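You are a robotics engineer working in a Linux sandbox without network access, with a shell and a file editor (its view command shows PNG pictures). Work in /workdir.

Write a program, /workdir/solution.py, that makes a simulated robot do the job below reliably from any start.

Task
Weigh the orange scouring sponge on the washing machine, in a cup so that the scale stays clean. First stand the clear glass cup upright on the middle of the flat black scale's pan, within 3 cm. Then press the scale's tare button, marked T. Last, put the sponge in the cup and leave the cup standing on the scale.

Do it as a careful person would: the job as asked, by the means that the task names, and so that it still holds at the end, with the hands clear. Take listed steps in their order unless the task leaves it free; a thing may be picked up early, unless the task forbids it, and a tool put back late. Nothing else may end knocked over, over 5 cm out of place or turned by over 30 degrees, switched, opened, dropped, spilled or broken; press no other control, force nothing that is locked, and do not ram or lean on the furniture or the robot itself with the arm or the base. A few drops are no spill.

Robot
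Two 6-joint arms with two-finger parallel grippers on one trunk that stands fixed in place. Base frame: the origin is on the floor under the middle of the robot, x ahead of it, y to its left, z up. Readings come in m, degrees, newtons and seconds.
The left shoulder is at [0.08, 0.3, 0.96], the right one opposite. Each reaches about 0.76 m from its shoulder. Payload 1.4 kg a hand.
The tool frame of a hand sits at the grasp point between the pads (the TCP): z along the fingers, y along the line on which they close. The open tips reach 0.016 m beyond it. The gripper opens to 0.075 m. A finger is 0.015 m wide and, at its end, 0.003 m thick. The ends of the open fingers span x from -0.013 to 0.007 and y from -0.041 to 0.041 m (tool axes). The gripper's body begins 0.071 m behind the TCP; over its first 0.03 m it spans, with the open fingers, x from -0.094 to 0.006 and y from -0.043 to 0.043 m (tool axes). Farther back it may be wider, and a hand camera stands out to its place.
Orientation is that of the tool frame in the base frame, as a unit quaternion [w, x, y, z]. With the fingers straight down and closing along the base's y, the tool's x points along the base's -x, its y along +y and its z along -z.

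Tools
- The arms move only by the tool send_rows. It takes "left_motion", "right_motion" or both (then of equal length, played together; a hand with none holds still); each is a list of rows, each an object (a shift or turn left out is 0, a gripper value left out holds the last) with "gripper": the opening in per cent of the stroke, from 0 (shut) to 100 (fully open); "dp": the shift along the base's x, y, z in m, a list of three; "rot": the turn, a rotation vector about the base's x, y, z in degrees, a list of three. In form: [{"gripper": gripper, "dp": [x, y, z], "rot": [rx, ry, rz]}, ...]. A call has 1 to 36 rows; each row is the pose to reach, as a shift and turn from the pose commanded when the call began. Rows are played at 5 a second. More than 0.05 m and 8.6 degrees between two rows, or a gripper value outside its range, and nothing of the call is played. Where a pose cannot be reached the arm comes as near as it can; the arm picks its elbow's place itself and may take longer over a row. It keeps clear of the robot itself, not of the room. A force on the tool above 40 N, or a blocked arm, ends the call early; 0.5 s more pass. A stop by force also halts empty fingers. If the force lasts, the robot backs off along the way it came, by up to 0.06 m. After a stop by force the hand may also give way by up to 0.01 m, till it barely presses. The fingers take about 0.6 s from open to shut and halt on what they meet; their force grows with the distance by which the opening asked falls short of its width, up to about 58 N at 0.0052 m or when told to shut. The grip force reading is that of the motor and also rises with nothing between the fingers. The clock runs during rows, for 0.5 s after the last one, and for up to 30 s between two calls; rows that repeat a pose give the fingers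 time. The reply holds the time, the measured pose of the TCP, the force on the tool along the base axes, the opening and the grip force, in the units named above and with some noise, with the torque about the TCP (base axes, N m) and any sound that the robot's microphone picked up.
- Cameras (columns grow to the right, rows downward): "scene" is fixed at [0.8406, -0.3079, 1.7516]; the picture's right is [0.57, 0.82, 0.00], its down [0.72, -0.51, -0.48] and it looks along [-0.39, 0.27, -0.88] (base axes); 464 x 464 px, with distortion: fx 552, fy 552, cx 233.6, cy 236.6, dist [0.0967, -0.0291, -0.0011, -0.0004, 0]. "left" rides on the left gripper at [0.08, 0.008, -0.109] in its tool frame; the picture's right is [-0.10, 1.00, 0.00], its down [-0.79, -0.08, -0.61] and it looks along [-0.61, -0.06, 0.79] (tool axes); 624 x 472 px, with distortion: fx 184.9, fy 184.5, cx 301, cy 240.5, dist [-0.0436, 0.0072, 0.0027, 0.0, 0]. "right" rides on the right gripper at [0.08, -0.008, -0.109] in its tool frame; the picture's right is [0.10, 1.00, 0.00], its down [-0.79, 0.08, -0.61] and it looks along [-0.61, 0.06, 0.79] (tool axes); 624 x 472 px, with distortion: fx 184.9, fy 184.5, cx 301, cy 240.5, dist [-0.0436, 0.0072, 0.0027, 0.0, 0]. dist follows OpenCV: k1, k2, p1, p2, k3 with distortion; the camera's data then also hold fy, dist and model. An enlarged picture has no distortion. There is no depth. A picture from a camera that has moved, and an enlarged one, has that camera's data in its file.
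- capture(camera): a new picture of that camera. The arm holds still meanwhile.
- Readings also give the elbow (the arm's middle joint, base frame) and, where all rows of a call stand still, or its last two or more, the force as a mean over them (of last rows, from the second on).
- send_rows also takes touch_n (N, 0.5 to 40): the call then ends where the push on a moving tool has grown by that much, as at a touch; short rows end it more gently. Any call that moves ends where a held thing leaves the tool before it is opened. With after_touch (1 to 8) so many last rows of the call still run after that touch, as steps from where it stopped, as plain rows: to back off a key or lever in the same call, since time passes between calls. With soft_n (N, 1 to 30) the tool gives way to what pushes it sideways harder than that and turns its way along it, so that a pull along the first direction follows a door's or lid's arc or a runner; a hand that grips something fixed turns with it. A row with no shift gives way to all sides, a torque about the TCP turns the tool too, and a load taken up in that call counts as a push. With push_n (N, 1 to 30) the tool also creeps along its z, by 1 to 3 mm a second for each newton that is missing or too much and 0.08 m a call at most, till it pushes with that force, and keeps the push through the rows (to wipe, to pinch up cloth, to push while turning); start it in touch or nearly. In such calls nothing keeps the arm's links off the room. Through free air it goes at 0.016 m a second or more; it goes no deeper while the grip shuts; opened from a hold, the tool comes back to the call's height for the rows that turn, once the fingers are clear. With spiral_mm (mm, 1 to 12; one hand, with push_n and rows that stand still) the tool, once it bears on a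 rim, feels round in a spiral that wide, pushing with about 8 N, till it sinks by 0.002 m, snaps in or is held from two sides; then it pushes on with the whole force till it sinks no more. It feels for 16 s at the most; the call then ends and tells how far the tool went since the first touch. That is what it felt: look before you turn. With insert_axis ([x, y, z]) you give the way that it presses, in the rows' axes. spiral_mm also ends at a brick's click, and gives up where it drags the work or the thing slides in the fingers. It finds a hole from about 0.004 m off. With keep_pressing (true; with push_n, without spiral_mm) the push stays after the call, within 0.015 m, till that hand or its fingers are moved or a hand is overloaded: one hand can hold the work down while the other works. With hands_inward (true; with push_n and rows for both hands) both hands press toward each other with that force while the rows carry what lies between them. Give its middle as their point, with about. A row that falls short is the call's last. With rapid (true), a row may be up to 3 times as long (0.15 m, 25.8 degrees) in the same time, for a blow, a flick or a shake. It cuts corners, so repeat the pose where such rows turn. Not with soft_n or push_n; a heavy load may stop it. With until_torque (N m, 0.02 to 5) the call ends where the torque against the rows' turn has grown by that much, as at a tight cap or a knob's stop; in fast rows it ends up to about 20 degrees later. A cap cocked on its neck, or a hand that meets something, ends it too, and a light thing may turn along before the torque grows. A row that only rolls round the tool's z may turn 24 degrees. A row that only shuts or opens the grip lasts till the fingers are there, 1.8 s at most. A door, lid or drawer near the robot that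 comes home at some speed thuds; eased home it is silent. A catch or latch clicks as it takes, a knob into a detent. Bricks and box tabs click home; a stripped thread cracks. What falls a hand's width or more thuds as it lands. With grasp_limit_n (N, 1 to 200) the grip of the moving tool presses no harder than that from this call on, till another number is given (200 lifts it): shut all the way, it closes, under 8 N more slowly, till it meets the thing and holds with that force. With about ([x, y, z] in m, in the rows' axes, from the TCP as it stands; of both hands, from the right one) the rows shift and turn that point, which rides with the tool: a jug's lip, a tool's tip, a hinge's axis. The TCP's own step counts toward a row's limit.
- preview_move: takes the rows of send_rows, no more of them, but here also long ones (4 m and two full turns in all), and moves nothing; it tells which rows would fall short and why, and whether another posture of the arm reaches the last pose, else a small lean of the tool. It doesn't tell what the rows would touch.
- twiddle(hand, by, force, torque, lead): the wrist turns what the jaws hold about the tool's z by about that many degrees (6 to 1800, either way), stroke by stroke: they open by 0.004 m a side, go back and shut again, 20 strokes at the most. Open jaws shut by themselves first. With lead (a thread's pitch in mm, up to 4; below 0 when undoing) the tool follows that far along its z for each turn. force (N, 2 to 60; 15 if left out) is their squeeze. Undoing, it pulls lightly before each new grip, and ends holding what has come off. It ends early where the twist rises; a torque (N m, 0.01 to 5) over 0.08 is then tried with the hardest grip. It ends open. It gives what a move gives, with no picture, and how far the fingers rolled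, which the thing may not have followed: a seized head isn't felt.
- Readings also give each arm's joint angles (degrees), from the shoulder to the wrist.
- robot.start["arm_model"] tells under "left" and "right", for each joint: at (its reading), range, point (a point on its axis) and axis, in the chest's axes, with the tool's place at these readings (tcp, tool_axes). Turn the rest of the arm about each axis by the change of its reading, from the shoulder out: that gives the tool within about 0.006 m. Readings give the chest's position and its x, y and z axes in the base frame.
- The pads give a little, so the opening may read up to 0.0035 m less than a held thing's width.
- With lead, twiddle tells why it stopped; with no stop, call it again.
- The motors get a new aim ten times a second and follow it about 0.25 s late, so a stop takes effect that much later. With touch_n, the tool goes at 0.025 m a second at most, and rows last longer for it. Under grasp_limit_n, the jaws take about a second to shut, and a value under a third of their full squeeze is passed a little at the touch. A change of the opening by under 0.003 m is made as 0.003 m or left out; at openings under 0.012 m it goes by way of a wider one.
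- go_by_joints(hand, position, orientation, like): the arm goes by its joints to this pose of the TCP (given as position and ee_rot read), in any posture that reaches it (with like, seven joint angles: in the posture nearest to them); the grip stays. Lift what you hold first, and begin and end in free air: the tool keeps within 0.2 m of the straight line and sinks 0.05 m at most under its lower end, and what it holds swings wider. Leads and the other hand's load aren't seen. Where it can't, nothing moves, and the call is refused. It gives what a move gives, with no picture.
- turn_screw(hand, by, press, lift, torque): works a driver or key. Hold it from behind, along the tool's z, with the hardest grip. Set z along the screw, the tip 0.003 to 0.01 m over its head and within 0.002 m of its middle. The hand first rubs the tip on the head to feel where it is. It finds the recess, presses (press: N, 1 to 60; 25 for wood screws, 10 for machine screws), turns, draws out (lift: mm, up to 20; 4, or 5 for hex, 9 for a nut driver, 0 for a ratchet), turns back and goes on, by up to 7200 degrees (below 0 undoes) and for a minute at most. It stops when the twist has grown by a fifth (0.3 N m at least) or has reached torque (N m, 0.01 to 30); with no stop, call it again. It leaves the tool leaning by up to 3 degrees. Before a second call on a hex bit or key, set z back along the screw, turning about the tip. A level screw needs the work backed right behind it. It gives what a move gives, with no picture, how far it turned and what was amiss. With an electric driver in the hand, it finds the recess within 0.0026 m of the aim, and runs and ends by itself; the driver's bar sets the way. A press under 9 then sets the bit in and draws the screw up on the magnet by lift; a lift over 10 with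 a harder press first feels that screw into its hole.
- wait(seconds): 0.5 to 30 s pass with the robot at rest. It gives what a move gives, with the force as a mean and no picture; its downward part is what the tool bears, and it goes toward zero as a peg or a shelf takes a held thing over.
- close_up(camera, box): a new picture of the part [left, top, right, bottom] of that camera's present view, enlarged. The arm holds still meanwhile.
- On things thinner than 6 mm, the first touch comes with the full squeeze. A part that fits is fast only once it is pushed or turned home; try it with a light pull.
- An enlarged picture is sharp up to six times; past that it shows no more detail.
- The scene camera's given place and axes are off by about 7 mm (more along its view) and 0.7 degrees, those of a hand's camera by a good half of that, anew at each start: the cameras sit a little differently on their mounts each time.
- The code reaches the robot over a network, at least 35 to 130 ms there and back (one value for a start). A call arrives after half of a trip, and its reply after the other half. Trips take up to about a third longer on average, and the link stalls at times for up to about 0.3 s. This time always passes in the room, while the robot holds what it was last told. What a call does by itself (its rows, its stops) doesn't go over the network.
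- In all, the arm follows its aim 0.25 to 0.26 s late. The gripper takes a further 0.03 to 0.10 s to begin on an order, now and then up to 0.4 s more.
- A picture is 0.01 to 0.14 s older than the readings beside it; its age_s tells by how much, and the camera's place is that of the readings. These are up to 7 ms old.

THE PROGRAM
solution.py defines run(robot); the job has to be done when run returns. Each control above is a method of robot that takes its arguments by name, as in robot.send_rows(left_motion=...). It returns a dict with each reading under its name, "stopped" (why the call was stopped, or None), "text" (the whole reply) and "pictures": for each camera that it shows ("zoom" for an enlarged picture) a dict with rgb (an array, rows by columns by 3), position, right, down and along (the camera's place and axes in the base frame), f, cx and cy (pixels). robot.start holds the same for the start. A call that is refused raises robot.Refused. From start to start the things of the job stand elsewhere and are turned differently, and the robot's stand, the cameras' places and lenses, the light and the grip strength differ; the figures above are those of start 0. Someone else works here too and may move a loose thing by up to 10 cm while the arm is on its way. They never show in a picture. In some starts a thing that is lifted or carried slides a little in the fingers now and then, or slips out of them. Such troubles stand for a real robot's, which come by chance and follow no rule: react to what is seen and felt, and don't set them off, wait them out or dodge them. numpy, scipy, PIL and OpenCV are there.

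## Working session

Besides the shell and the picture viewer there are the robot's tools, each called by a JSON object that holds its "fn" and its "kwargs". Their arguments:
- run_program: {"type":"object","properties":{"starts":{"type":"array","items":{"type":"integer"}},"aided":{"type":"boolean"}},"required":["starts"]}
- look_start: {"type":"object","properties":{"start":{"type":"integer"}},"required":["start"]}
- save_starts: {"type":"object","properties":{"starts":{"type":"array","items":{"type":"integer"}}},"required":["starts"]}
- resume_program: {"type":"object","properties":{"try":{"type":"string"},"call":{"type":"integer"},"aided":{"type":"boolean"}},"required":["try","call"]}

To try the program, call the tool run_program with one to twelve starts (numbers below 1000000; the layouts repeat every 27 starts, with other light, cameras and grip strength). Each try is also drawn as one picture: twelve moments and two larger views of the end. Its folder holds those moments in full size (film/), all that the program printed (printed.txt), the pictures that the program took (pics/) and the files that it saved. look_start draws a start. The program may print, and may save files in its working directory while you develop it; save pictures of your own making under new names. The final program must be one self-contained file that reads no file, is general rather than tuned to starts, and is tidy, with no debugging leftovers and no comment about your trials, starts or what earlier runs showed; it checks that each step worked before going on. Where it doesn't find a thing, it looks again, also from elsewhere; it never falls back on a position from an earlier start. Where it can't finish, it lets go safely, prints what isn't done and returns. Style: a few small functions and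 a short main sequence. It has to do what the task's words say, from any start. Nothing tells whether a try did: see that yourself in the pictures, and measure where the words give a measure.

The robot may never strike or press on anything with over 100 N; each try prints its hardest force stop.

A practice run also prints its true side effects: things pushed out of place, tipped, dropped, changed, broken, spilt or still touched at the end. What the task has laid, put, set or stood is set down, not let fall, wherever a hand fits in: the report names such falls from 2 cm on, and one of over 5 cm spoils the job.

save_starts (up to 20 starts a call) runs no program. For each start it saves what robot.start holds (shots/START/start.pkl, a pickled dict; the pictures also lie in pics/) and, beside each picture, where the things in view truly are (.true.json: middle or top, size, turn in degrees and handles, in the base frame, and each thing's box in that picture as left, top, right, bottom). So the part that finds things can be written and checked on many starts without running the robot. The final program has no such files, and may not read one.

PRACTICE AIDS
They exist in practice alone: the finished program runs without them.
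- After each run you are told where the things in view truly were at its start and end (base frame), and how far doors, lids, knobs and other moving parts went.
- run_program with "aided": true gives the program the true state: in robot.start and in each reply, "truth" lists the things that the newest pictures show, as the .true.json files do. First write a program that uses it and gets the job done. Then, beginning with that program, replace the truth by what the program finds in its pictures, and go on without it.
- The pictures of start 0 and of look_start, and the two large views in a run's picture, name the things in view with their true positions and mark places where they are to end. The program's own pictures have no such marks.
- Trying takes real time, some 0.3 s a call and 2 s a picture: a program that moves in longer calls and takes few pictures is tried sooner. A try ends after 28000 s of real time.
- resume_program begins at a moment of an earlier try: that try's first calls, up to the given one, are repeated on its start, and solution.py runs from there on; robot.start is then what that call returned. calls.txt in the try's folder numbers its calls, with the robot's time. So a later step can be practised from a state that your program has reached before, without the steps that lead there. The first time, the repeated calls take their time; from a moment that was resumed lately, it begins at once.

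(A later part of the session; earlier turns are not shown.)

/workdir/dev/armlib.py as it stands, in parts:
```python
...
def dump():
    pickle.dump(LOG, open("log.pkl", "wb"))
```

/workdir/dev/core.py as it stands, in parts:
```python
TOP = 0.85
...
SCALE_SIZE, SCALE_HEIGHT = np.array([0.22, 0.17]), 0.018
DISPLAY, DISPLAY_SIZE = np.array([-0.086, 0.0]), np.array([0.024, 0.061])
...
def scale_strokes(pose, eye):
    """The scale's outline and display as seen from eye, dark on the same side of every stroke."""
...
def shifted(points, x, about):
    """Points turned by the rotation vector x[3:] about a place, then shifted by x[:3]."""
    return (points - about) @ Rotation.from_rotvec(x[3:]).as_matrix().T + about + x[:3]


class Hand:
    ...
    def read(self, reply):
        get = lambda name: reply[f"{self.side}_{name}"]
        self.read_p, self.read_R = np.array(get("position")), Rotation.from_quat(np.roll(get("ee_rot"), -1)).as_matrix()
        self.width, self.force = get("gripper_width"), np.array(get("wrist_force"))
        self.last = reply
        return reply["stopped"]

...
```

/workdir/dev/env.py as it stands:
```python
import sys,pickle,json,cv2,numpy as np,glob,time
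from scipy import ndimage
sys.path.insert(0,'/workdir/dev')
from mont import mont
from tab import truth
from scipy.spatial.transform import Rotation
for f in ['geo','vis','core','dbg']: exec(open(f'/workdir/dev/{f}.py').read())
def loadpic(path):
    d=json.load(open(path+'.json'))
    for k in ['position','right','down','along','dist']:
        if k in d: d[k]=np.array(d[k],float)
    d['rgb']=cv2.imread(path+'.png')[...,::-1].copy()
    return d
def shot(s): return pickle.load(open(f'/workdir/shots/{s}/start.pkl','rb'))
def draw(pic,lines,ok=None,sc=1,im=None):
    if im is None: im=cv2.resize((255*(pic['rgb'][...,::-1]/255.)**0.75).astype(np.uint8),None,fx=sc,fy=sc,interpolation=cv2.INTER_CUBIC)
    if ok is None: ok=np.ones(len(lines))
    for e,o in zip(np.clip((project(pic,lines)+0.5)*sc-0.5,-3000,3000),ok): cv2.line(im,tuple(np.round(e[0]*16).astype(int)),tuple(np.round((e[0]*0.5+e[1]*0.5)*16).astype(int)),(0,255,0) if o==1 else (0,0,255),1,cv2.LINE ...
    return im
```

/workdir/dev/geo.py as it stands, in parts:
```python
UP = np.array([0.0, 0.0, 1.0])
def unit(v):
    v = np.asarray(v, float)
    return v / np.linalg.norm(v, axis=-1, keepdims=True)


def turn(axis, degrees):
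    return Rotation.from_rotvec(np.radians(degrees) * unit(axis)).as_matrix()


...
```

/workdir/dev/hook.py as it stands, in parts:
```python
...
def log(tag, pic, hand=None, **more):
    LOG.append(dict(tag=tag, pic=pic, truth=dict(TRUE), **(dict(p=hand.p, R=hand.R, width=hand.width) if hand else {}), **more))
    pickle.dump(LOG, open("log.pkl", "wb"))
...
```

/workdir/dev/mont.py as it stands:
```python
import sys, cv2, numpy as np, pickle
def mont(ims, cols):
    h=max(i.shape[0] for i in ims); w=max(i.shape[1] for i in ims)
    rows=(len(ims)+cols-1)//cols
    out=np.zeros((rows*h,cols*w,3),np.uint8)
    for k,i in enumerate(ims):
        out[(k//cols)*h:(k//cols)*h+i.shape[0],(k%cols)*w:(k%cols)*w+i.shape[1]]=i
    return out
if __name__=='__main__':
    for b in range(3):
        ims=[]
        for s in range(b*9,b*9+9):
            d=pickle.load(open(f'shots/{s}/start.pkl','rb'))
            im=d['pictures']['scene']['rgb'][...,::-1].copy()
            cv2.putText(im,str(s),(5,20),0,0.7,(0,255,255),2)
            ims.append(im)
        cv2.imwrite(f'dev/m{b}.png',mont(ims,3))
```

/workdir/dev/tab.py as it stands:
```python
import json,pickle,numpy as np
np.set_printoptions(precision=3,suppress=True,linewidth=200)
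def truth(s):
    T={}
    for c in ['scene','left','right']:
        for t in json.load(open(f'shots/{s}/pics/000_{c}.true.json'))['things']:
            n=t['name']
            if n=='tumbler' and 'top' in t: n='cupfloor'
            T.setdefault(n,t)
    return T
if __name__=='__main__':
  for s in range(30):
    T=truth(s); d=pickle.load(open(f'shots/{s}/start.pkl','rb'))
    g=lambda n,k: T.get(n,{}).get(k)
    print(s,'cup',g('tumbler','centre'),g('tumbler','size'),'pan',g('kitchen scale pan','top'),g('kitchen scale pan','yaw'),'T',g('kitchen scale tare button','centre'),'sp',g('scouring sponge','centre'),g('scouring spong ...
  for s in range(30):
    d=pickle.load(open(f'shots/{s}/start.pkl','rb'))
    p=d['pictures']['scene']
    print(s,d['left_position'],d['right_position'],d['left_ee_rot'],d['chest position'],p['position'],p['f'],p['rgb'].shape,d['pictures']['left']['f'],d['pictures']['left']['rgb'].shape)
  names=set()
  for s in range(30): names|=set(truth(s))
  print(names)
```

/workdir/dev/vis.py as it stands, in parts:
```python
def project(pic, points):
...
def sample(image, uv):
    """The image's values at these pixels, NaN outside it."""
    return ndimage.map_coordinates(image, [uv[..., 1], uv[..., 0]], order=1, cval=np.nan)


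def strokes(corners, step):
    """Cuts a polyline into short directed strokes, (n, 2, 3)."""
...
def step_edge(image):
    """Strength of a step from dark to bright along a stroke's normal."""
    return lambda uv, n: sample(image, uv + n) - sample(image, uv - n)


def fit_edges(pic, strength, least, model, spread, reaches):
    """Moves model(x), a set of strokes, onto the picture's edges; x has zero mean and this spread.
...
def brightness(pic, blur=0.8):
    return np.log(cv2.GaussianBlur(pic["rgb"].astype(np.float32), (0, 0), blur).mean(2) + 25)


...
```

View /workdir/dev/m.png

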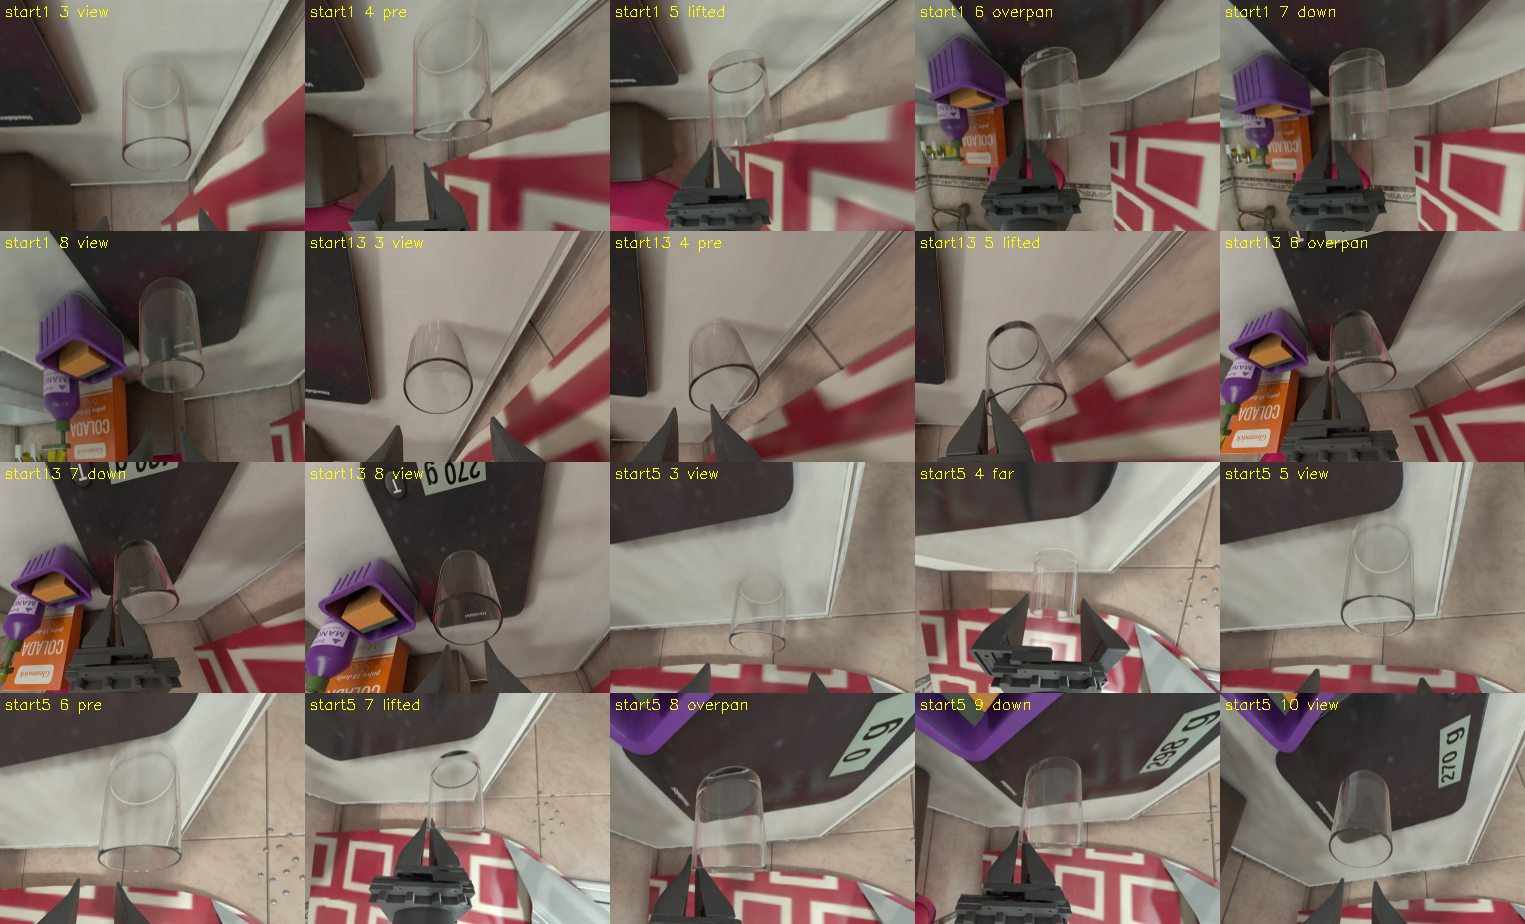

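```bash
cd /workdir && cat > dev/see.py <<'E'

def grid(middle, reach, step):
    """Points on a level square round a place, (rows along x, columns along y, 3)."""
    ticks = np.arange(-reach, reach + step / 2, step)
    return middle + np.stack(np.meshgrid(ticks, ticks, [0.0], indexing="ij"), -1)[:, :, 0]


def find_scale(pic, near, reach):
    """Pose of the dark plate with its bright display, or None."""
    step, image = 0.004, brightness(pic)
    places = grid(np.r_[near[:2], TOP + SCALE_HEIGHT], reach, step)
    plan = np.nan_to_num(sample(image, project(pic, places)), nan=np.median(image)).astype(np.float32)
    best = 0.0, None
    for heading in range(0, 360, 4):
        local = (grid(np.zeros(3), 0.16, step) @ turn(UP, heading))[..., :2]
        out, off = (abs(local) - SCALE_SIZE / 2).max(-1), (abs(local - DISPLAY) - DISPLAY_SIZE / 2).max(-1)
        parts = (out < -0.006) & (off > 0.006), (out > 0.006) & (out < 0.02), off < 0
        plate, border, display = (cv2.filter2D(plan, -1, (part / part.sum()).astype(np.float32)) for part in parts)
        score = np.sqrt(np.maximum(border - plate, 0) * np.maximum(display - plate, 0))
        if score.max() > best[0]:
            best = score.max(), (places.reshape(-1, 3)[score.argmax()], heading)
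    if best[0] < 0.2:
        return None
    place, heading = best[1]
    pose = lambda x: (place + [x[0], x[1], 0], turn(UP, heading + x[2]))
    x, hit = fit_edges(pic, step_edge(image), 0.12, lambda x: scale_strokes(pose(x), pic["position"]), [0.01, 0.01, 4], [0.012, 0.008, 0.004, 0.003])
    find_scale.info = best[0], np.nansum(hit) / len(hit)
    return pose(x) if np.nansum(hit) > 0.5 * len(hit) else None


def line_field(pic, blur):
    """At each pixel the doubled direction across the line there, of length 0 (none) to 1 (a clear one)."""
    image = np.log(cv2.GaussianBlur(pic["rgb"].astype(np.float32), (0, 0), blur) + 25)
    slope = cv2.Sobel(image, -1, 1, 0) + 1j * cv2.Sobel(image, -1, 0, 1)
    field, energy = (ndimage.gaussian_filter(a.sum(2), blur) for a in (slope ** 2, abs(slope) ** 2))
    return field / (energy + NOISE * np.percentile(energy, 25) + 1e-5)


def agreement(pic, field, lines):
    """How well each stroke runs along a line of the picture, from -1 to 1."""
    ends = project(pic, lines) @ [1, 1j]
    mid, way = ends.mean(-1), ends[..., 1] - ends[..., 0] + 1e-9
    found = ndimage.map_coordinates(field, [mid.imag, mid.real], order=1)
    return -(found * np.conj(way / abs(way)) ** 2).real


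def ring(radius, height, count):
    a = np.linspace(0, 2 * np.pi, count + 1)
    return strokes(np.c_[radius * np.cos(a), radius * np.sin(a), height + 0 * a], 1.0)
NOISE = 2
E
cat > dev/t1.py <<'E'
exec(open('dev/env.py').read()); exec(open('dev/see.py').read())
for s in range(40):
    p=shot(s)['pictures']['scene']; T=truth(s); t=time.time()
    find_scale.info=None
    r=find_scale(p,np.array([.6,0,0]),.6); sc=T['kitchen scale']
    print(s,None if r is None else (np.round(1000*(r[0]-sc['centre'])[:2]),round((np.degrees(np.arctan2(r[1][1,0],r[1][0,0]))-sc['yaw']-90+180)%360-180,1)),np.round(find_scale.info,2),round(time.time()-t,1))
E
python3 dev/t1.py
```

```text
0 (array([2., 4.]), np.float64(0.1)) [0.86 0.77] 1.0
1 (array([-2.,  4.]), np.float64(-0.3)) [0.78 0.83] 1.0
2 None [0.73 0.2 ] 1.0
3 None [0.71 0.29] 1.0
4 None [0.69 0.37] 1.0
5 (array([-6., -4.]), np.float64(0.4)) [0.89 0.82] 1.0
6 (array([-6., -7.]), np.float64(-0.3)) [0.78 0.59] 1.0
7 None [0.7 0.2] 1.0
8 (array([-4., 12.]), np.float64(0.2)) [0.72 0.79] 1.0
9 (array([ 5., 11.]), np.float64(0.2)) [0.67 0.83] 1.0
10 (array([-11.,  11.]), np.float64(0.2)) [0.78 0.9 ] 1.0
11 (array([ -4., -12.]), np.float64(-0.9)) [0.76 0.59] 1.0
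12 None [0.69 0.41] 1.0
13 None [0.7 0.2] 0.9
14 None [0.76 0.5 ] 0.9
15 None [0.75 0.09] 0.9
16 None [0.67 0.17] 0.9
17 (array([6., 2.]), np.float64(-0.3)) [0.81 0.69] 0.9
18 (array([ 7., -5.]), np.float64(-0.8)) [0.86 0.52] 0.9
19 (array([ 4., -7.]), np.float64(-0.0)) [0.8  0.85] 0.9
20 (array([14., -5.]), np.float64(-0.3)) [0.77 0.86] 0.9
21 (array([ 1., -1.]), np.float64(-0.1)) [0.8  0.88] 0.9
22 (array([-3., -4.]), np.float64(0.3)) [0.86 0.85] 0.9
23 (array([ 3., 26.]), np.float64(-0.3)) [0.73 0.72] 0.9
24 (array([ 1., -1.]), np.float64(0.4)) [0.88 0.73] 0.9
25 (array([3., 3.]), np.float64(0.4)) [0.91 0.57] 0.9
26 (array([-5.,  2.]), np.float64(0.5)) [0.89 0.78] 0.9
27 (array([-12., -16.]), np.float64(-1.0)) [0.94 0.52] 0.9
28 (array([-3.,  0.]), np.float64(-0.6)) [0.86 0.92] 0.9
29 (array([-7.,  3.]), np.float64(-0.9)) [0.74 0.81] 0.9
30 (array([17., 19.]), np.float64(-0.4)) [0.65 0.61] 0.9
31 (array([1., 7.]), np.float64(0.3)) [0.68 0.62] 0.9
32 (array([ 0., -7.]), np.float64(-1.3)) [0.8  0.84] 0.9
33 (array([ 1., 26.]), np.float64(0.8)) [0.76 0.78] 0.9
34 None [0.7  0.06] 0.9
35 None [0.72 0.36] 0.9
36 (array([-6.,  1.]), np.float64(-0.5)) [0.82 0.76] 0.9
37 (array([-8., -4.]), np.float64(-0.9)) [0.83 0.89] 0.9
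38 (array([-11., -19.]), np.float64(-0.1)) [0.76 0.89] 0.9
39 (array([-5., -6.]), np.float64(-1.8)) [0.73 0.64] 0.9
```

```bash
cd /workdir && python3 - <<'E'
s=open('dev/see.py').read()
a=s.index('def find_scale'); b=s.index('def line_field')
s=s[:a]+'''def find_scale(pic, near, reach):
    """Pose of the dark plate with its bright display, or None."""
    step, image = 0.004, brightness(pic)
    places = grid(np.r_[near[:2], TOP + SCALE_HEIGHT], reach, step)
    plan = np.nan_to_num(sample(image, project(pic, places)), nan=np.median(image)).astype(np.float32)
    best = 0.0, None
    for heading in range(0, 360, 4):
        local = (grid(np.zeros(3), 0.16, step) @ turn(UP, heading))[..., :2]
        out, off = (abs(local) - SCALE_SIZE / 2).max(-1), (abs(local - DISPLAY) - DISPLAY_SIZE / 2).max(-1)
        parts = out < -0.004, (out > 0.004) & (out < 0.016), (off > 0.003) & (off < 0.011), off < 0
        plate, border, frame, display = (cv2.filter2D(plan, -1, (part / part.sum()).astype(np.float32)) for part in parts)
        score = np.sqrt(np.maximum(border - plate, 0) * np.maximum(display - frame, 0))
        if score.max() > best[0]:
            best = score.max(), (places.reshape(-1, 3)[score.argmax()], heading)
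    if best[0] < 0.2:
        return None
    place, heading = best[1]
    pose = lambda x: (place + [x[0], x[1], 0], turn(UP, heading + x[2]))
    model = lambda x: shifted(scale_strokes(pose(x), pic["position"]), np.r_[x[3] * unit(place - pic["position"]), 0, 0, 0], 0)
    x, hit = fit_edges(pic, step_edge(image), 0.12, model, [0.01, 0.01, 4, 0.02], [0.012, 0.008, 0.004, 0.003])
    find_scale.info = best[0], np.nansum(hit) / len(hit), heading, x[3]*1000
    return pose(x) if np.nansum(hit) > 0.4 * len(hit) else None


'''+s[b:]
open('dev/see.py','w').write(s)
E
python3 dev/t1.py
```

```text
0 (array([2., 3.]), np.float64(-0.2)) [  0.78   0.91 316.    10.33] 1.2
1 (array([-3.,  5.]), np.float64(0.3)) [0.75 0.82 0.   9.68] 1.2
2 (array([  6., -12.]), np.float64(-0.8)) [ 0.67  0.87  0.   24.7 ] 1.2
3 (array([-29., -12.]), np.float64(-0.2)) [ 0.68  0.8   0.   33.96] 1.2
4 (array([-10.,  22.]), np.float64(-0.2)) [ 0.68  0.86  0.   -1.42] 1.2
5 (array([-8., -3.]), np.float64(-0.4)) [  0.78   0.99 316.    20.89] 1.2
6 (array([-7., -6.]), np.float64(0.7)) [ 0.76  0.85  0.   20.77] 1.4
7 (array([-6.,  5.]), np.float64(-0.2)) [ 0.64  0.8   0.   13.38] 1.3
8 (array([-4., 12.]), np.float64(0.2)) [ 0.73  0.83  0.   -2.49] 1.3
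9 (array([ 5., 11.]), np.float64(0.4)) [  0.54   0.78 316.     7.28] 1.3
10 (array([-11.,  11.]), np.float64(0.1)) [ 0.75  0.92  0.   -3.89] 1.4
11 (array([ -4., -11.]), np.float64(0.0)) [ 0.72  0.77  0.   20.93] 1.4
12 (array([ 4., -5.]), np.float64(0.1)) [0.69 0.85 0.   1.12] 1.4
13 (array([ 8., 12.]), np.float64(-0.4)) [0.62 0.73 0.   3.11] 1.4
14 (array([20., 26.]), np.float64(-0.4)) [  0.74   0.71   0.   -17.34] 1.7
15 None [  0.44   0.1  332.    17.02] 1.5
16 None [  0.4    0.12 248.    -6.37] 1.3
17 (array([7., 1.]), np.float64(-0.0)) [  0.78   0.79 316.    13.1 ] 1.6
18 (array([ 7., -3.]), np.float64(0.4)) [  0.77   0.81 316.    29.9 ] 1.5
19 (array([ 4., -7.]), np.float64(0.1)) [0.8  0.78 0.   4.63] 1.4
20 (array([14., -5.]), np.float64(-0.1)) [  0.72   0.79 316.     6.62] 1.4
21 (array([ 1., -1.]), np.float64(0.3)) [  0.78   0.85 316.     7.73] 1.4
22 (array([-3., -4.]), np.float64(0.2)) [  0.81   0.86 316.    -0.5 ] 1.4
23 (array([ 3., 25.]), np.float64(-0.3)) [ 0.74  0.77  0.   -2.71] 1.3
24 (array([ 1., -1.]), np.float64(0.3)) [  0.79   0.87 316.    -7.83] 1.4
25 (array([3., 1.]), np.float64(-0.1)) [  0.82   0.82 316.    15.03] 1.3
26 (array([-4.,  1.]), np.float64(0.6)) [  0.8    0.8  316.    -5.13] 1.3
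27 (array([-12., -13.]), np.float64(-0.4)) [  0.83   0.85 316.    23.79] 1.5
28 (array([-3.,  0.]), np.float64(-0.2)) [0.8  0.9  0.   7.51] 1.4
29 (array([-7.,  4.]), np.float64(-0.1)) [ 0.74  0.84  0.   11.42] 1.4
30 (array([18., 18.]), np.float64(0.7)) [  0.66   0.7    0.   -20.68] 1.4
31 (array([2., 5.]), np.float64(0.1)) [  0.68   0.86   0.   -18.55] 1.4
32 (array([ 1., -7.]), np.float64(-0.9)) [  0.73   0.85 316.    11.32] 1.4
33 (array([ 1., 26.]), np.float64(0.8)) [ 0.75  0.8   0.   -1.89] 1.4
34 (array([ 3., -5.]), np.float64(-1.2)) [ 0.69  0.7   0.   29.03] 1.4
35 (array([19., 19.]), np.float64(-0.3)) [  0.71   0.83   0.   -11.23] 1.4
36 (array([-5.,  0.]), np.float64(-0.7)) [  0.71   0.85 316.    -6.14] 1.4
37 (array([-8., -4.]), np.float64(-0.3)) [0.79 0.86 0.   8.7 ] 1.4
38 (array([-11., -19.]), np.float64(0.3)) [ 0.76  0.88  0.   14.22] 1.4
39 (array([-5., -5.]), np.float64(0.0)) [ 0.7   0.77  0.   23.17] 1.4
```

```bash
cd /workdir && python3 - <<'E'
exec(open('dev/env.py').read())
ims=[]
for s in (15,16,9,13):
    p=shot(s)['pictures']['scene']; im=p['rgb'][...,::-1].copy()
    im=cv2.resize(im,(380,380),interpolation=cv2.INTER_AREA); cv2.putText(im,str(s),(4,16),0,0.6,(0,255,255),2); ims.append(im)
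cv2.imwrite('dev/m.png',mont(ims,4))
E
```

```text
(no output)
```

View /workdir/dev/m.png

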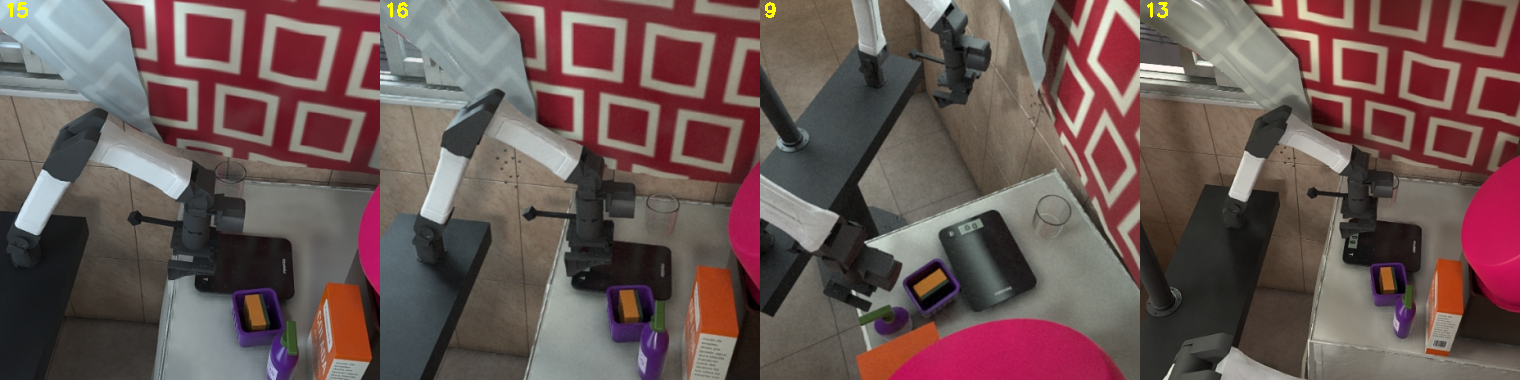

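```bash
cd /workdir && cat >> dev/see.py <<'E'


def cup_strokes(foot, eye, axis=UP):
    """The lines of the glass about its foot as seen from eye: rim, both sides, floor, foot."""
    toward = eye - foot
    x = unit(toward - axis * (toward @ axis))
    distance, height = toward @ x, toward @ axis
    reach = np.clip((CUP_FOOT + (CUP_RADIUS - CUP_FOOT) * height / CUP_HEIGHT) / distance, 0, 1)
    sides = [strokes([[r * reach, sign * r * np.sqrt(1 - reach ** 2), z] for r, z in ((CUP_FOOT, 0), (CUP_RADIUS, CUP_HEIGHT))], 0.006) for sign in (-1, 1)]
    parts = ring(CUP_RADIUS, CUP_HEIGHT, 40), *sides, ring(0.033, 0.012, 24), ring(CUP_FOOT, 0, 24)
    cup_strokes.n = np.cumsum([0, *map(len, parts)])
    return np.concatenate(parts) @ np.array([x, np.cross(axis, x), axis])
CUP_HEIGHT, CUP_RADIUS, CUP_FOOT = 0.092, 0.039, 0.0345
E
cat > dev/t2.py <<'E'
exec(open('dev/env.py').read()); exec(open('dev/see.py').read())
# per-part evidence near truth
def parts(pic,foot,blur,rng=0.01):
    f=line_field(pic,blur); L=cup_strokes(foot,pic['position']); n=cup_strokes.n
    G=np.concatenate([grid(foot+[0,0,dz],rng,0.001).reshape(-1,3) for dz in (-0.004,-.002,0,.002,0.004)])
    a=agreement(pic,f,G[:,None,None]+L); k=a.mean(1).argmax()
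    return G[k]-foot,[a[k,n[i]:n[i+1]].mean() for i in range(5)], a[k]
for run in ('014_start1','014_start13','014_start5'):
    for l in pickle.load(open(f'runs/{run}/log.pkl','rb')):
        if l['tag'] in ('view','far','pre','lifted','overpan','down','scale2','held2'):
            c=l['truth']['tumbler']; foot=np.array(c['centre'])-[0,0,.046]
            d,e,a=parts(l['pic'],foot,0.8,0.015)
            print(run,l['tag'],np.round(d*1000),np.round(e,2),np.round(l['pic']['f']/np.linalg.norm(foot-l['pic']['position'])/1000,2))
E
python3 dev/t2.py
```

```text
014_start1 scale2 [-7.  0.  4.] [0.86 0.73 0.81 0.37 0.36] 0.7
014_start1 view [-15.   7.   0.] [0.33 0.77 0.7  0.02 0.12] 1.28
014_start1 pre [-15.  10.  -4.] [0.2  0.64 0.88 0.2  0.46] 1.27
014_start1 lifted [-14.  10.  -4.] [0.15 0.74 0.82 0.07 0.56] 1.2
014_start1 overpan [-15.  11.  -2.] [-0.41  0.28  0.38  0.29  0.74] 1.2
014_start1 down [-14.  10.  -4.] [-0.34  0.16  0.82  0.54  0.66] 1.22
014_start1 view [-14.  15.   4.] [0.09 0.72 0.78 0.05 0.2 ] 1.15
014_start13 scale2 [11.  7.  4.] [0.95 0.92 0.98 0.7  0.44] 0.83
014_start13 view [-2. -9.  2.] [0.98 0.94 0.97 0.54 0.47] 1.22
014_start13 pre [-2. -5.  2.] [0.88 0.92 0.97 0.59 0.56] 1.17
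014_start13 lifted [-3. -2.  2.] [0.81 0.92 0.89 0.96 0.56] 1.31
014_start13 overpan [-2.  3.  4.] [0.76 0.95 0.91 0.71 0.4 ] 1.08
014_start13 down [-2.  3.  4.] [0.73 0.99 0.96 0.71 0.36] 1.06
014_start13 view [0. 0. 0.] [0.91 0.88 0.97 0.61 0.6 ] 1.26
014_start13 held2 [-2. -4.  0.] [0.92 0.96 0.74 0.49 0.51] 0.88
014_start5 scale2 [-10.  -4.   2.] [0.96 0.74 0.96 0.62 0.49] 0.71
014_start5 view [3. 1. 0.] [0.89 0.74 0.79 0.46 0.39] 1.2
014_start5 far [0. 0. 2.] [0.48 0.72 0.6  0.45 0.34] 1.1
014_start5 view [-1. -3.  2.] [0.96 0.96 0.92 0.73 0.54] 1.38
014_start5 pre [-1. -3.  2.] [0.88 0.76 0.91 0.57 0.45] 1.43
014_start5 lifted [ 0. -2.  2.] [0.35 0.84 0.66 0.87 0.32] 1.09
014_start5 overpan [3. 4. 2.] [0.48 0.78 0.74 0.51 0.3 ] 1.43
014_start5 down [-3.  0.  2.] [0.53 0.87 0.84 0.49 0.4 ] 1.22
014_start5 view [-3.  0.  4.] [0.9  0.97 0.88 0.54 0.44] 1.14
014_start5 held2 [2. 2. 0.] [0.88 0.93 0.88 0.53 0.47] 1.01
```

```bash
cd /workdir
python3 - <<'E'
s=open('dev/see.py').read()
s=s.replace("CUP_HEIGHT, CUP_RADIUS, CUP_FOOT =",'''

def find_cup(pic, near, reach):
    """The foot of the upright glass at the height of `near`, and how much of its outline shows there."""
    eye = pic["position"]
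    pixel = np.linalg.norm(near - eye) / pic["f"]
    step = max(0.003, 1.3 * pixel)
    fields = line_field(pic, max(0.8, 0.45 * step / pixel)), line_field(pic, 0.8)

    def search(field, middle, reach, step, every):
        places = grid(middle, reach, step).reshape(-1, 3)
        return places, agreement(pic, field, places[:, None, None] + cup_strokes(middle, eye)[::every]).mean(1)
    found = []
    for tile in grid(near, 0.048 * np.ceil(max(0, reach / 0.024 - 1) / 2), 0.048).reshape(-1, 3):
        places, score = search(fields[0], tile, min(reach, 0.024), step, 2)
        found.append((score.max(), places[score.argmax()]))
    best = []
    for _, place in sorted(found, key=lambda f: -f[0])[:8]:
        places, score = search(fields[1], place, 1.5 * step, step / 4, 1)
        best.append((places[score.argmax()], score.max()))
    find_cup.all = best
    return max(best, key=lambda b: b[1])
CUP_HEIGHT, CUP_RADIUS, CUP_FOOT =''')
s=s.replace("ring(0.033, 0.012, 24), ring(CUP_FOOT, 0, 24)","ring(0.033, 0.012, 16), ring(CUP_FOOT, 0, 16)")
open('dev/see.py','w').write(s)
E
cat > dev/t3.py <<'E'
exec(open('dev/env.py').read()); exec(open('dev/see.py').read())
def rep(name,pic,foot,near,reach):
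    t=time.time(); p,sc=find_cup(pic,near,reach)
    other=max([b[1] for b in find_cup.all if np.linalg.norm(b[0]-p)>0.03],default=0)
    print(name,np.round(1000*(p-foot))[:2],round(sc,2),'other',round(other,2),round(time.time()-t,1))
if 'h' in sys.argv[1]:
  for run in sys.argv[2:]:
    for l in pickle.load(open(f'runs/{run}/log.pkl','rb')):
        if l['tag'] in ('view','far','pre','lifted','overpan','down','scale2','held2'):
            c=l['truth']['tumbler']; foot=np.array(c['centre'])-[0,0,.046]
            rep(run+' '+l['tag'],l['pic'],foot,foot+[.013,.017,0],0.11)
if 's' in sys.argv[1]:
  for s in range(40):
    p=shot(s)['pictures']['scene']; T=truth(s); sc=np.array(T['kitchen scale']['centre'])
    r=find_scale(p,sc,.06)
    if r is None: continue
    foot=np.array(T['tumbler']['centre'])-[0,0,.046]+(r[0]-sc)*[1,1,0]
    rep(s,p,foot,np.r_[r[0][:2],TOP],0.35)
E
python3 dev/t3.py hs 014_start1 014_start13 014_start5
```

```text
014_start1 scale2 [-5.  7.] 0.67 other 0.3 0.2
014_start1 view [-34.   5.] 0.51 other 0.33 0.3
014_start1 pre [-43.  79.] 0.37 other 0.37 0.3
014_start1 lifted [-50.  69.] 0.33 other 0.33 0.3
014_start1 overpan [-27. -57.] 0.23 other 0.23 0.3
014_start1 down [125. 112.] 0.31 other 0.2 0.3
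014_start1 view [-24.  16.] 0.38 other 0.31 0.3
014_start13 scale2 [11. 11.] 0.83 other 0.36 0.2
014_start13 view [-1. -9.] 0.81 other 0.23 0.3
014_start13 pre [-3. -4.] 0.77 other 0.29 0.3
014_start13 lifted [-2. -1.] 0.74 other 0.28 0.3
014_start13 overpan [1. 4.] 0.66 other 0.29 0.3
014_start13 down [2. 4.] 0.68 other 0.24 0.3
014_start13 view [-0.  1.] 0.82 other 0.35 0.2
014_start13 held2 [-3. -4.] 0.79 other 0.35 0.2
014_start5 scale2 [-8. -6.] 0.81 other 0.32 0.3
014_start5 view [3. 1.] 0.71 other 0.34 0.3
014_start5 far [-31. 142.] 0.36 other 0.32 0.3
014_start5 view [ 1. -1.] 0.85 other 0.33 0.3
014_start5 pre [-0. -2.] 0.74 other 0.29 0.3
014_start5 lifted [6. 7.] 0.51 other 0.49 0.2
014_start5 overpan [5. 6.] 0.53 other 0.33 0.3
014_start5 down [-2.  1.] 0.57 other 0.41 0.3
014_start5 view [0. 1.] 0.76 other 0.3 0.3
014_start5 held2 [2. 2.] 0.78 other 0.34 0.3
```

```bash
cd /workdir && sed -i 's/places = grid(np.r_\[near\[:2\], TOP + SCALE_HEIGHT\], reach, step)/places = grid(np.r_[near[:2], TOP + SCALE_HEIGHT], reach + 0.16, step)/' dev/see.py && python3 dev/t3.py s | awk '{printf "%s | ", $0; if (NR%2==0) print ""}'; python3 - <<'E'
exec(open('dev/env.py').read()); exec(open('dev/see.py').read())
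def hsv(c): 
    h=cv2.cvtColor(np.float32(c).reshape(1,1,3)/255,cv2.COLOR_RGB2HSV)[0,0]; return f"{h[0]:.0f}/{h[1]:.2f}/{h[2]:.2f}"
for s in range(0,40,2):
    p=shot(s)['pictures']['scene']; T=truth(s); sc=np.array(T['kitchen scale']['centre'])
    r=find_scale(p,sc,.06)
    if r is None: continue
    off=(r[0]-sc)*[1,1,0]; A=turn(UP,T['soap basket']['yaw']+90); c=np.r_[T['scouring sponge']['centre'][:2],.914]+off
    col=lambda P: np.median(p['rgb'][tuple(np.clip(np.round(project(p,P)).astype(int),0,463).T[::-1])],axis=0)
    line=lambda dx: c+np.array([[dx,y,0] for y in np.linspace(-.02,.02,9)])@A.T
    pw=np.r_[T['washing powder box']['centre'][:2],1.063]+off if 'washing powder box' in T else c
    print(s,'top',hsv(col(line(-.004))),'green',hsv(col(line(.0135))),'box',hsv(col(pw+np.random.randn(30,3)*.01*[1,1,0])),'table',hsv(col(r[0]+np.array([[x,.13,-.018] for x in np.linspace(-.1,.1,20)])@r[1].T)))
E
```

```text
0 [ 0. -0.] 0.86 other 0.55 1.5 | 1 [-3.  3.] 0.57 other 0.46 1.5 | 
2 [   1. -375.] 0.54 other 0.51 1.4 | 3 [-3. -3.] 0.53 other 0.52 1.4 | 
4 [ 1. 12.] 0.57 other 0.55 1.4 | 5 [ 5. -5.] 0.71 other 0.45 1.4 | 
6 [ 253. -401.] 0.52 other 0.52 1.5 | 7 [-253. -423.] 0.45 other 0.44 1.0 | 
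8 [-0.  3.] 0.67 other 0.44 1.5 | 9 [-2.  2.] 0.68 other 0.48 1.4 | 
10 [0. 3.] 0.73 other 0.52 1.4 | 11 [-2. -3.] 0.62 other 0.47 1.5 | 
12 [-1.  5.] 0.54 other 0.52 1.5 | 13 [ 171. -459.] 0.52 other 0.51 1.3 | 
14 [ 0. 17.] 0.46 other 0.41 1.4 | 17 [-0. -2.] 0.63 other 0.41 1.4 | 
18 [-6. -1.] 0.68 other 0.55 1.5 | 19 [0. 5.] 0.66 other 0.49 1.5 | 
20 [ 0. -1.] 0.66 other 0.46 1.5 | 21 [-2.  2.] 0.61 other 0.53 1.4 | 
22 [-2.  3.] 0.67 other 0.58 1.4 | 23 [-0. 12.] 0.51 other 0.51 1.5 | 
24 [1. 0.] 0.66 other 0.52 1.4 | 25 [-2.  1.] 0.7 other 0.39 1.4 | 
26 [3. 2.] 0.78 other 0.39 1.5 | 27 [-2. -4.] 0.72 other 0.41 1.4 | 
28 [0. 2.] 0.58 other 0.4 1.5 | 29 [-1.  2.] 0.58 other 0.55 1.4 | 
30 [ 1. 17.] 0.49 other 0.49 1.5 | 31 [ 216. -440.] 0.59 other 0.58 1.4 | 
32 [-2. -4.] 0.69 other 0.57 1.4 | 33 [-138. -297.] 0.49 other 0.47 1.5 | 
34 [-112.  103.] 0.48 other 0.47 1.4 | 35 [3. 7.] 0.57 other 0.5 1.5 | 
36 [3. 2.] 0.75 other 0.46 1.5 | 37 [-1. -2.] 0.74 other 0.52 1.4 | 
38 [-1.  1.] 0.61 other 0.54 1.3 | 39 [ -66. -316.] 0.55 other 0.52 1.5 | 
0 top 28/0.73/0.69 green 131/0.20/0.22 box 339/0.86/0.75 table 45/0.02/0.63
2 top 29/0.75/0.61 green 110/0.24/0.19 box 17/0.86/0.65 table 60/0.08/0.55
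4 top 29/0.72/0.61 green 140/0.23/0.21 box 17/0.86/0.65 table 38/0.09/0.47
6 top 30/0.72/0.71 green 49/0.47/0.23 box 17/0.87/0.72 table 35/0.06/0.54
8 top 28/0.76/0.65 green 60/0.32/0.18 box 17/0.87/0.69 table 47/0.12/0.53
10 top 28/0.76/0.58 green 87/0.25/0.17 box 18/0.87/0.57 table 32/0.09/0.57
12 top 26/0.77/0.75 green 60/0.29/0.22 box 16/0.90/0.76 table 29/0.20/0.59
14 top 28/0.77/0.65 green 114/0.19/0.21 box 28/0.77/0.65 table 39/0.14/0.59
18 top 28/0.76/0.71 green 99/0.24/0.23 box 16/0.83/0.69 table 45/0.10/0.59
20 top 28/0.76/0.55 green 138/0.23/0.17 box 15/0.83/0.58 table 20/0.05/0.48
22 top 29/0.77/0.64 green 88/0.28/0.21 box 16/0.83/0.66 table 36/0.13/0.59
24 top 27/0.75/0.50 green 120/0.22/0.16 box 14/0.83/0.47 table 98/0.03/0.49
26 top 32/0.76/0.68 green 88/0.33/0.22 box 13/0.64/0.73 table 51/0.18/0.56
28 top 28/0.75/0.63 green 80/0.30/0.20 box 29/0.75/0.62 table 96/0.05/0.62
30 top 29/0.75/0.61 green 147/0.17/0.20 box 17/0.85/0.67 table 60/0.07/0.50
32 top 29/0.75/0.60 green 126/0.19/0.20 box 16/0.84/0.62 table 39/0.09/0.54
34 top 30/0.73/0.70 green 150/0.16/0.24 box 17/0.86/0.74 table 79/0.05/0.59
36 top 30/0.74/0.68 green 125/0.22/0.23 box 15/0.75/0.75 table 57/0.06/0.54
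38 top 30/0.75/0.69 green 51/0.50/0.21 box 17/0.84/0.75 table 56/0.09/0.62
```

```bash
cd /workdir && python3 - <<'E'
s=open('dev/see.py').read()
s=s.replace('''    slope = cv2.Sobel(image, -1, 1, 0) + 1j * cv2.Sobel(image, -1, 0, 1)
    field, energy = (ndimage.gaussian_filter(a.sum(2), blur) for a in (slope ** 2, abs(slope) ** 2))
    return field / (energy + NOISE * np.percentile(energy, 25) + 1e-5)
''','''    coarse = np.log(cv2.GaussianBlur(cv2.medianBlur(pic["rgb"], MED).astype(np.float32), (0, 0), blur) + 25)
    slope, steps = (cv2.Sobel(a, -1, 1, 0) + 1j * cv2.Sobel(a, -1, 0, 1) for a in (image, coarse))
    field, energy, steps = (ndimage.gaussian_filter(a.sum(2), blur) for a in (slope ** 2, abs(slope) ** 2, abs(steps) ** 2))
    return field / (energy + KS * steps + NOISE * np.percentile(energy, 25) + 1e-5)
''').replace("NOISE = 2","NOISE, MED, KS = 2, 7, 2")
open('dev/see.py','w').write(s)
E
cat > dev/t4.py <<'E'
exec(open('dev/env.py').read()); exec(open('dev/see.py').read())
import os
cases=[]
if os.path.exists('dev/cases.pkl'): cases=pickle.load(open('dev/cases.pkl','rb'))
else:
  for s in range(40):
    if s in (7,13,15,16,6,34): continue
    p=shot(s)['pictures']['scene']; T=truth(s); sc=np.array(T['kitchen scale']['centre'])
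    r=find_scale(p,sc,.06); foot=np.array(T['tumbler']['centre'])-[0,0,.046]+(r[0]-sc)*[1,1,0]
    cases.append((s,p,foot,np.r_[r[0][:2],TOP]))
  pickle.dump(cases,open('dev/cases.pkl','wb'))
H=[l for run in ('014_start13','014_start5') for l in pickle.load(open(f'runs/{run}/log.pkl','rb')) if l['tag'] in ('view','far','pre','lifted','overpan','down','scale2','held2')]
def ev(pic,foot,near,reach):
    find_cup(pic,near,reach); t=max([b[1] for b in find_cup.all if np.linalg.norm(b[0]-foot)<0.022],default=0); o=max([b[1] for b in find_cup.all if np.linalg.norm(b[0]-foot)>0.03],default=0)
    return t,o
for NOISE,MED,KS in eval(sys.argv[1]):
    a=np.array([ev(p,f,n,.3) for s,p,f,n in cases[::2]]); foot=lambda l:np.array(l['truth']['tumbler']['centre'])-[0,0,.046]
    b=np.array([ev(l['pic'],foot(l),foot(l)+[.013,.017,0],.11) for l in H])
    print((NOISE,MED,KS),'wide ratio',np.sort(a[:,0]/a[:,1]).round(1)[:9],a.mean(0).round(2),'near',np.sort(b[:,0]/b[:,1]).round(1)[:9],b.mean(0).round(2))
E
python3 dev/t4.py "[(2,7,0),(2,7,1),(2,7,4),(2,11,2),(5,7,2),(1,7,2)]"
```

```text
(2, 7, 0) wide ratio [0.  0.9 1.  1.  1.  1.  1.1 1.1 1.2] [0.6 0.5] near [0.9 1.  1.4 1.6 2.1 2.2 2.2 2.3 2.3] [0.7  0.33]
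(2, 7, 1) wide ratio [0.  1.  1.1 1.1 1.2 1.2 1.2 1.3 1.5] [0.51 0.36] near [1.  1.1 1.6 1.8 2.2 2.2 2.4 2.5 2.6] [0.56 0.24]
(2, 7, 4) wide ratio [0.  0.8 0.9 1.  1.  1.1 1.3 1.3 1.6] [0.39 0.28] near [1.1 1.1 1.5 1.9 2.1 2.3 2.4 2.5 2.7] [0.41 0.17]
(2, 11, 2) wide ratio [0.  1.  1.1 1.1 1.2 1.2 1.2 1.3 1.5] [0.5  0.35] near [1.  1.1 1.5 1.9 2.1 2.1 2.4 2.7 2.8] [0.56 0.23]
(5, 7, 2) wide ratio [0.  0.9 1.  1.2 1.2 1.2 1.2 1.4 1.5] [0.43 0.29] near [1.  1.1 1.6 1.8 2.2 2.2 2.3 2.7 2.7] [0.48 0.19]
(1, 7, 2) wide ratio [0.  0.9 1.  1.1 1.2 1.2 1.2 1.4 1.4] [0.47 0.33] near [1.  1.1 1.6 1.8 2.2 2.3 2.3 2.6 2.6] [0.5  0.21]
```

```bash
cd /workdir && sed -i 's/NOISE, MED, KS = 2, 7, 2/NOISE, MED, KS = 2, 7, 1/' dev/see.py && python3 - <<'E'
exec(open('dev/env.py').read()); exec(open('dev/see.py').read())
ims=[]
for run in ('014_start13','014_start5','014_start1','015_start13'):
  for l in pickle.load(open(f'runs/{run}/log.pkl','rb')):
    if l['tag'] in ('sview','spre'):
        c=np.r_[l['truth']['scouring sponge']['centre'][:2],.914]; A=turn(UP,l['truth']['soap basket']['yaw']+90)
        G=grid(np.zeros(3),.06,.0004)@A.T+c
        uv=project(l['pic'],G).astype(np.float32); im=cv2.remap(l['pic']['rgb'],uv[...,0],uv[...,1],cv2.INTER_LINEAR)[...,::-1].copy()
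        im=(255*(im/255.)**.75).astype(np.uint8)
        cv2.rectangle(im,(150-85,150-42),(150+85,150+42),(0,255,0),1); ims.append(im)
cv2.imwrite('dev/m.png',mont(ims,4))
E
```

```text
(no output)
```

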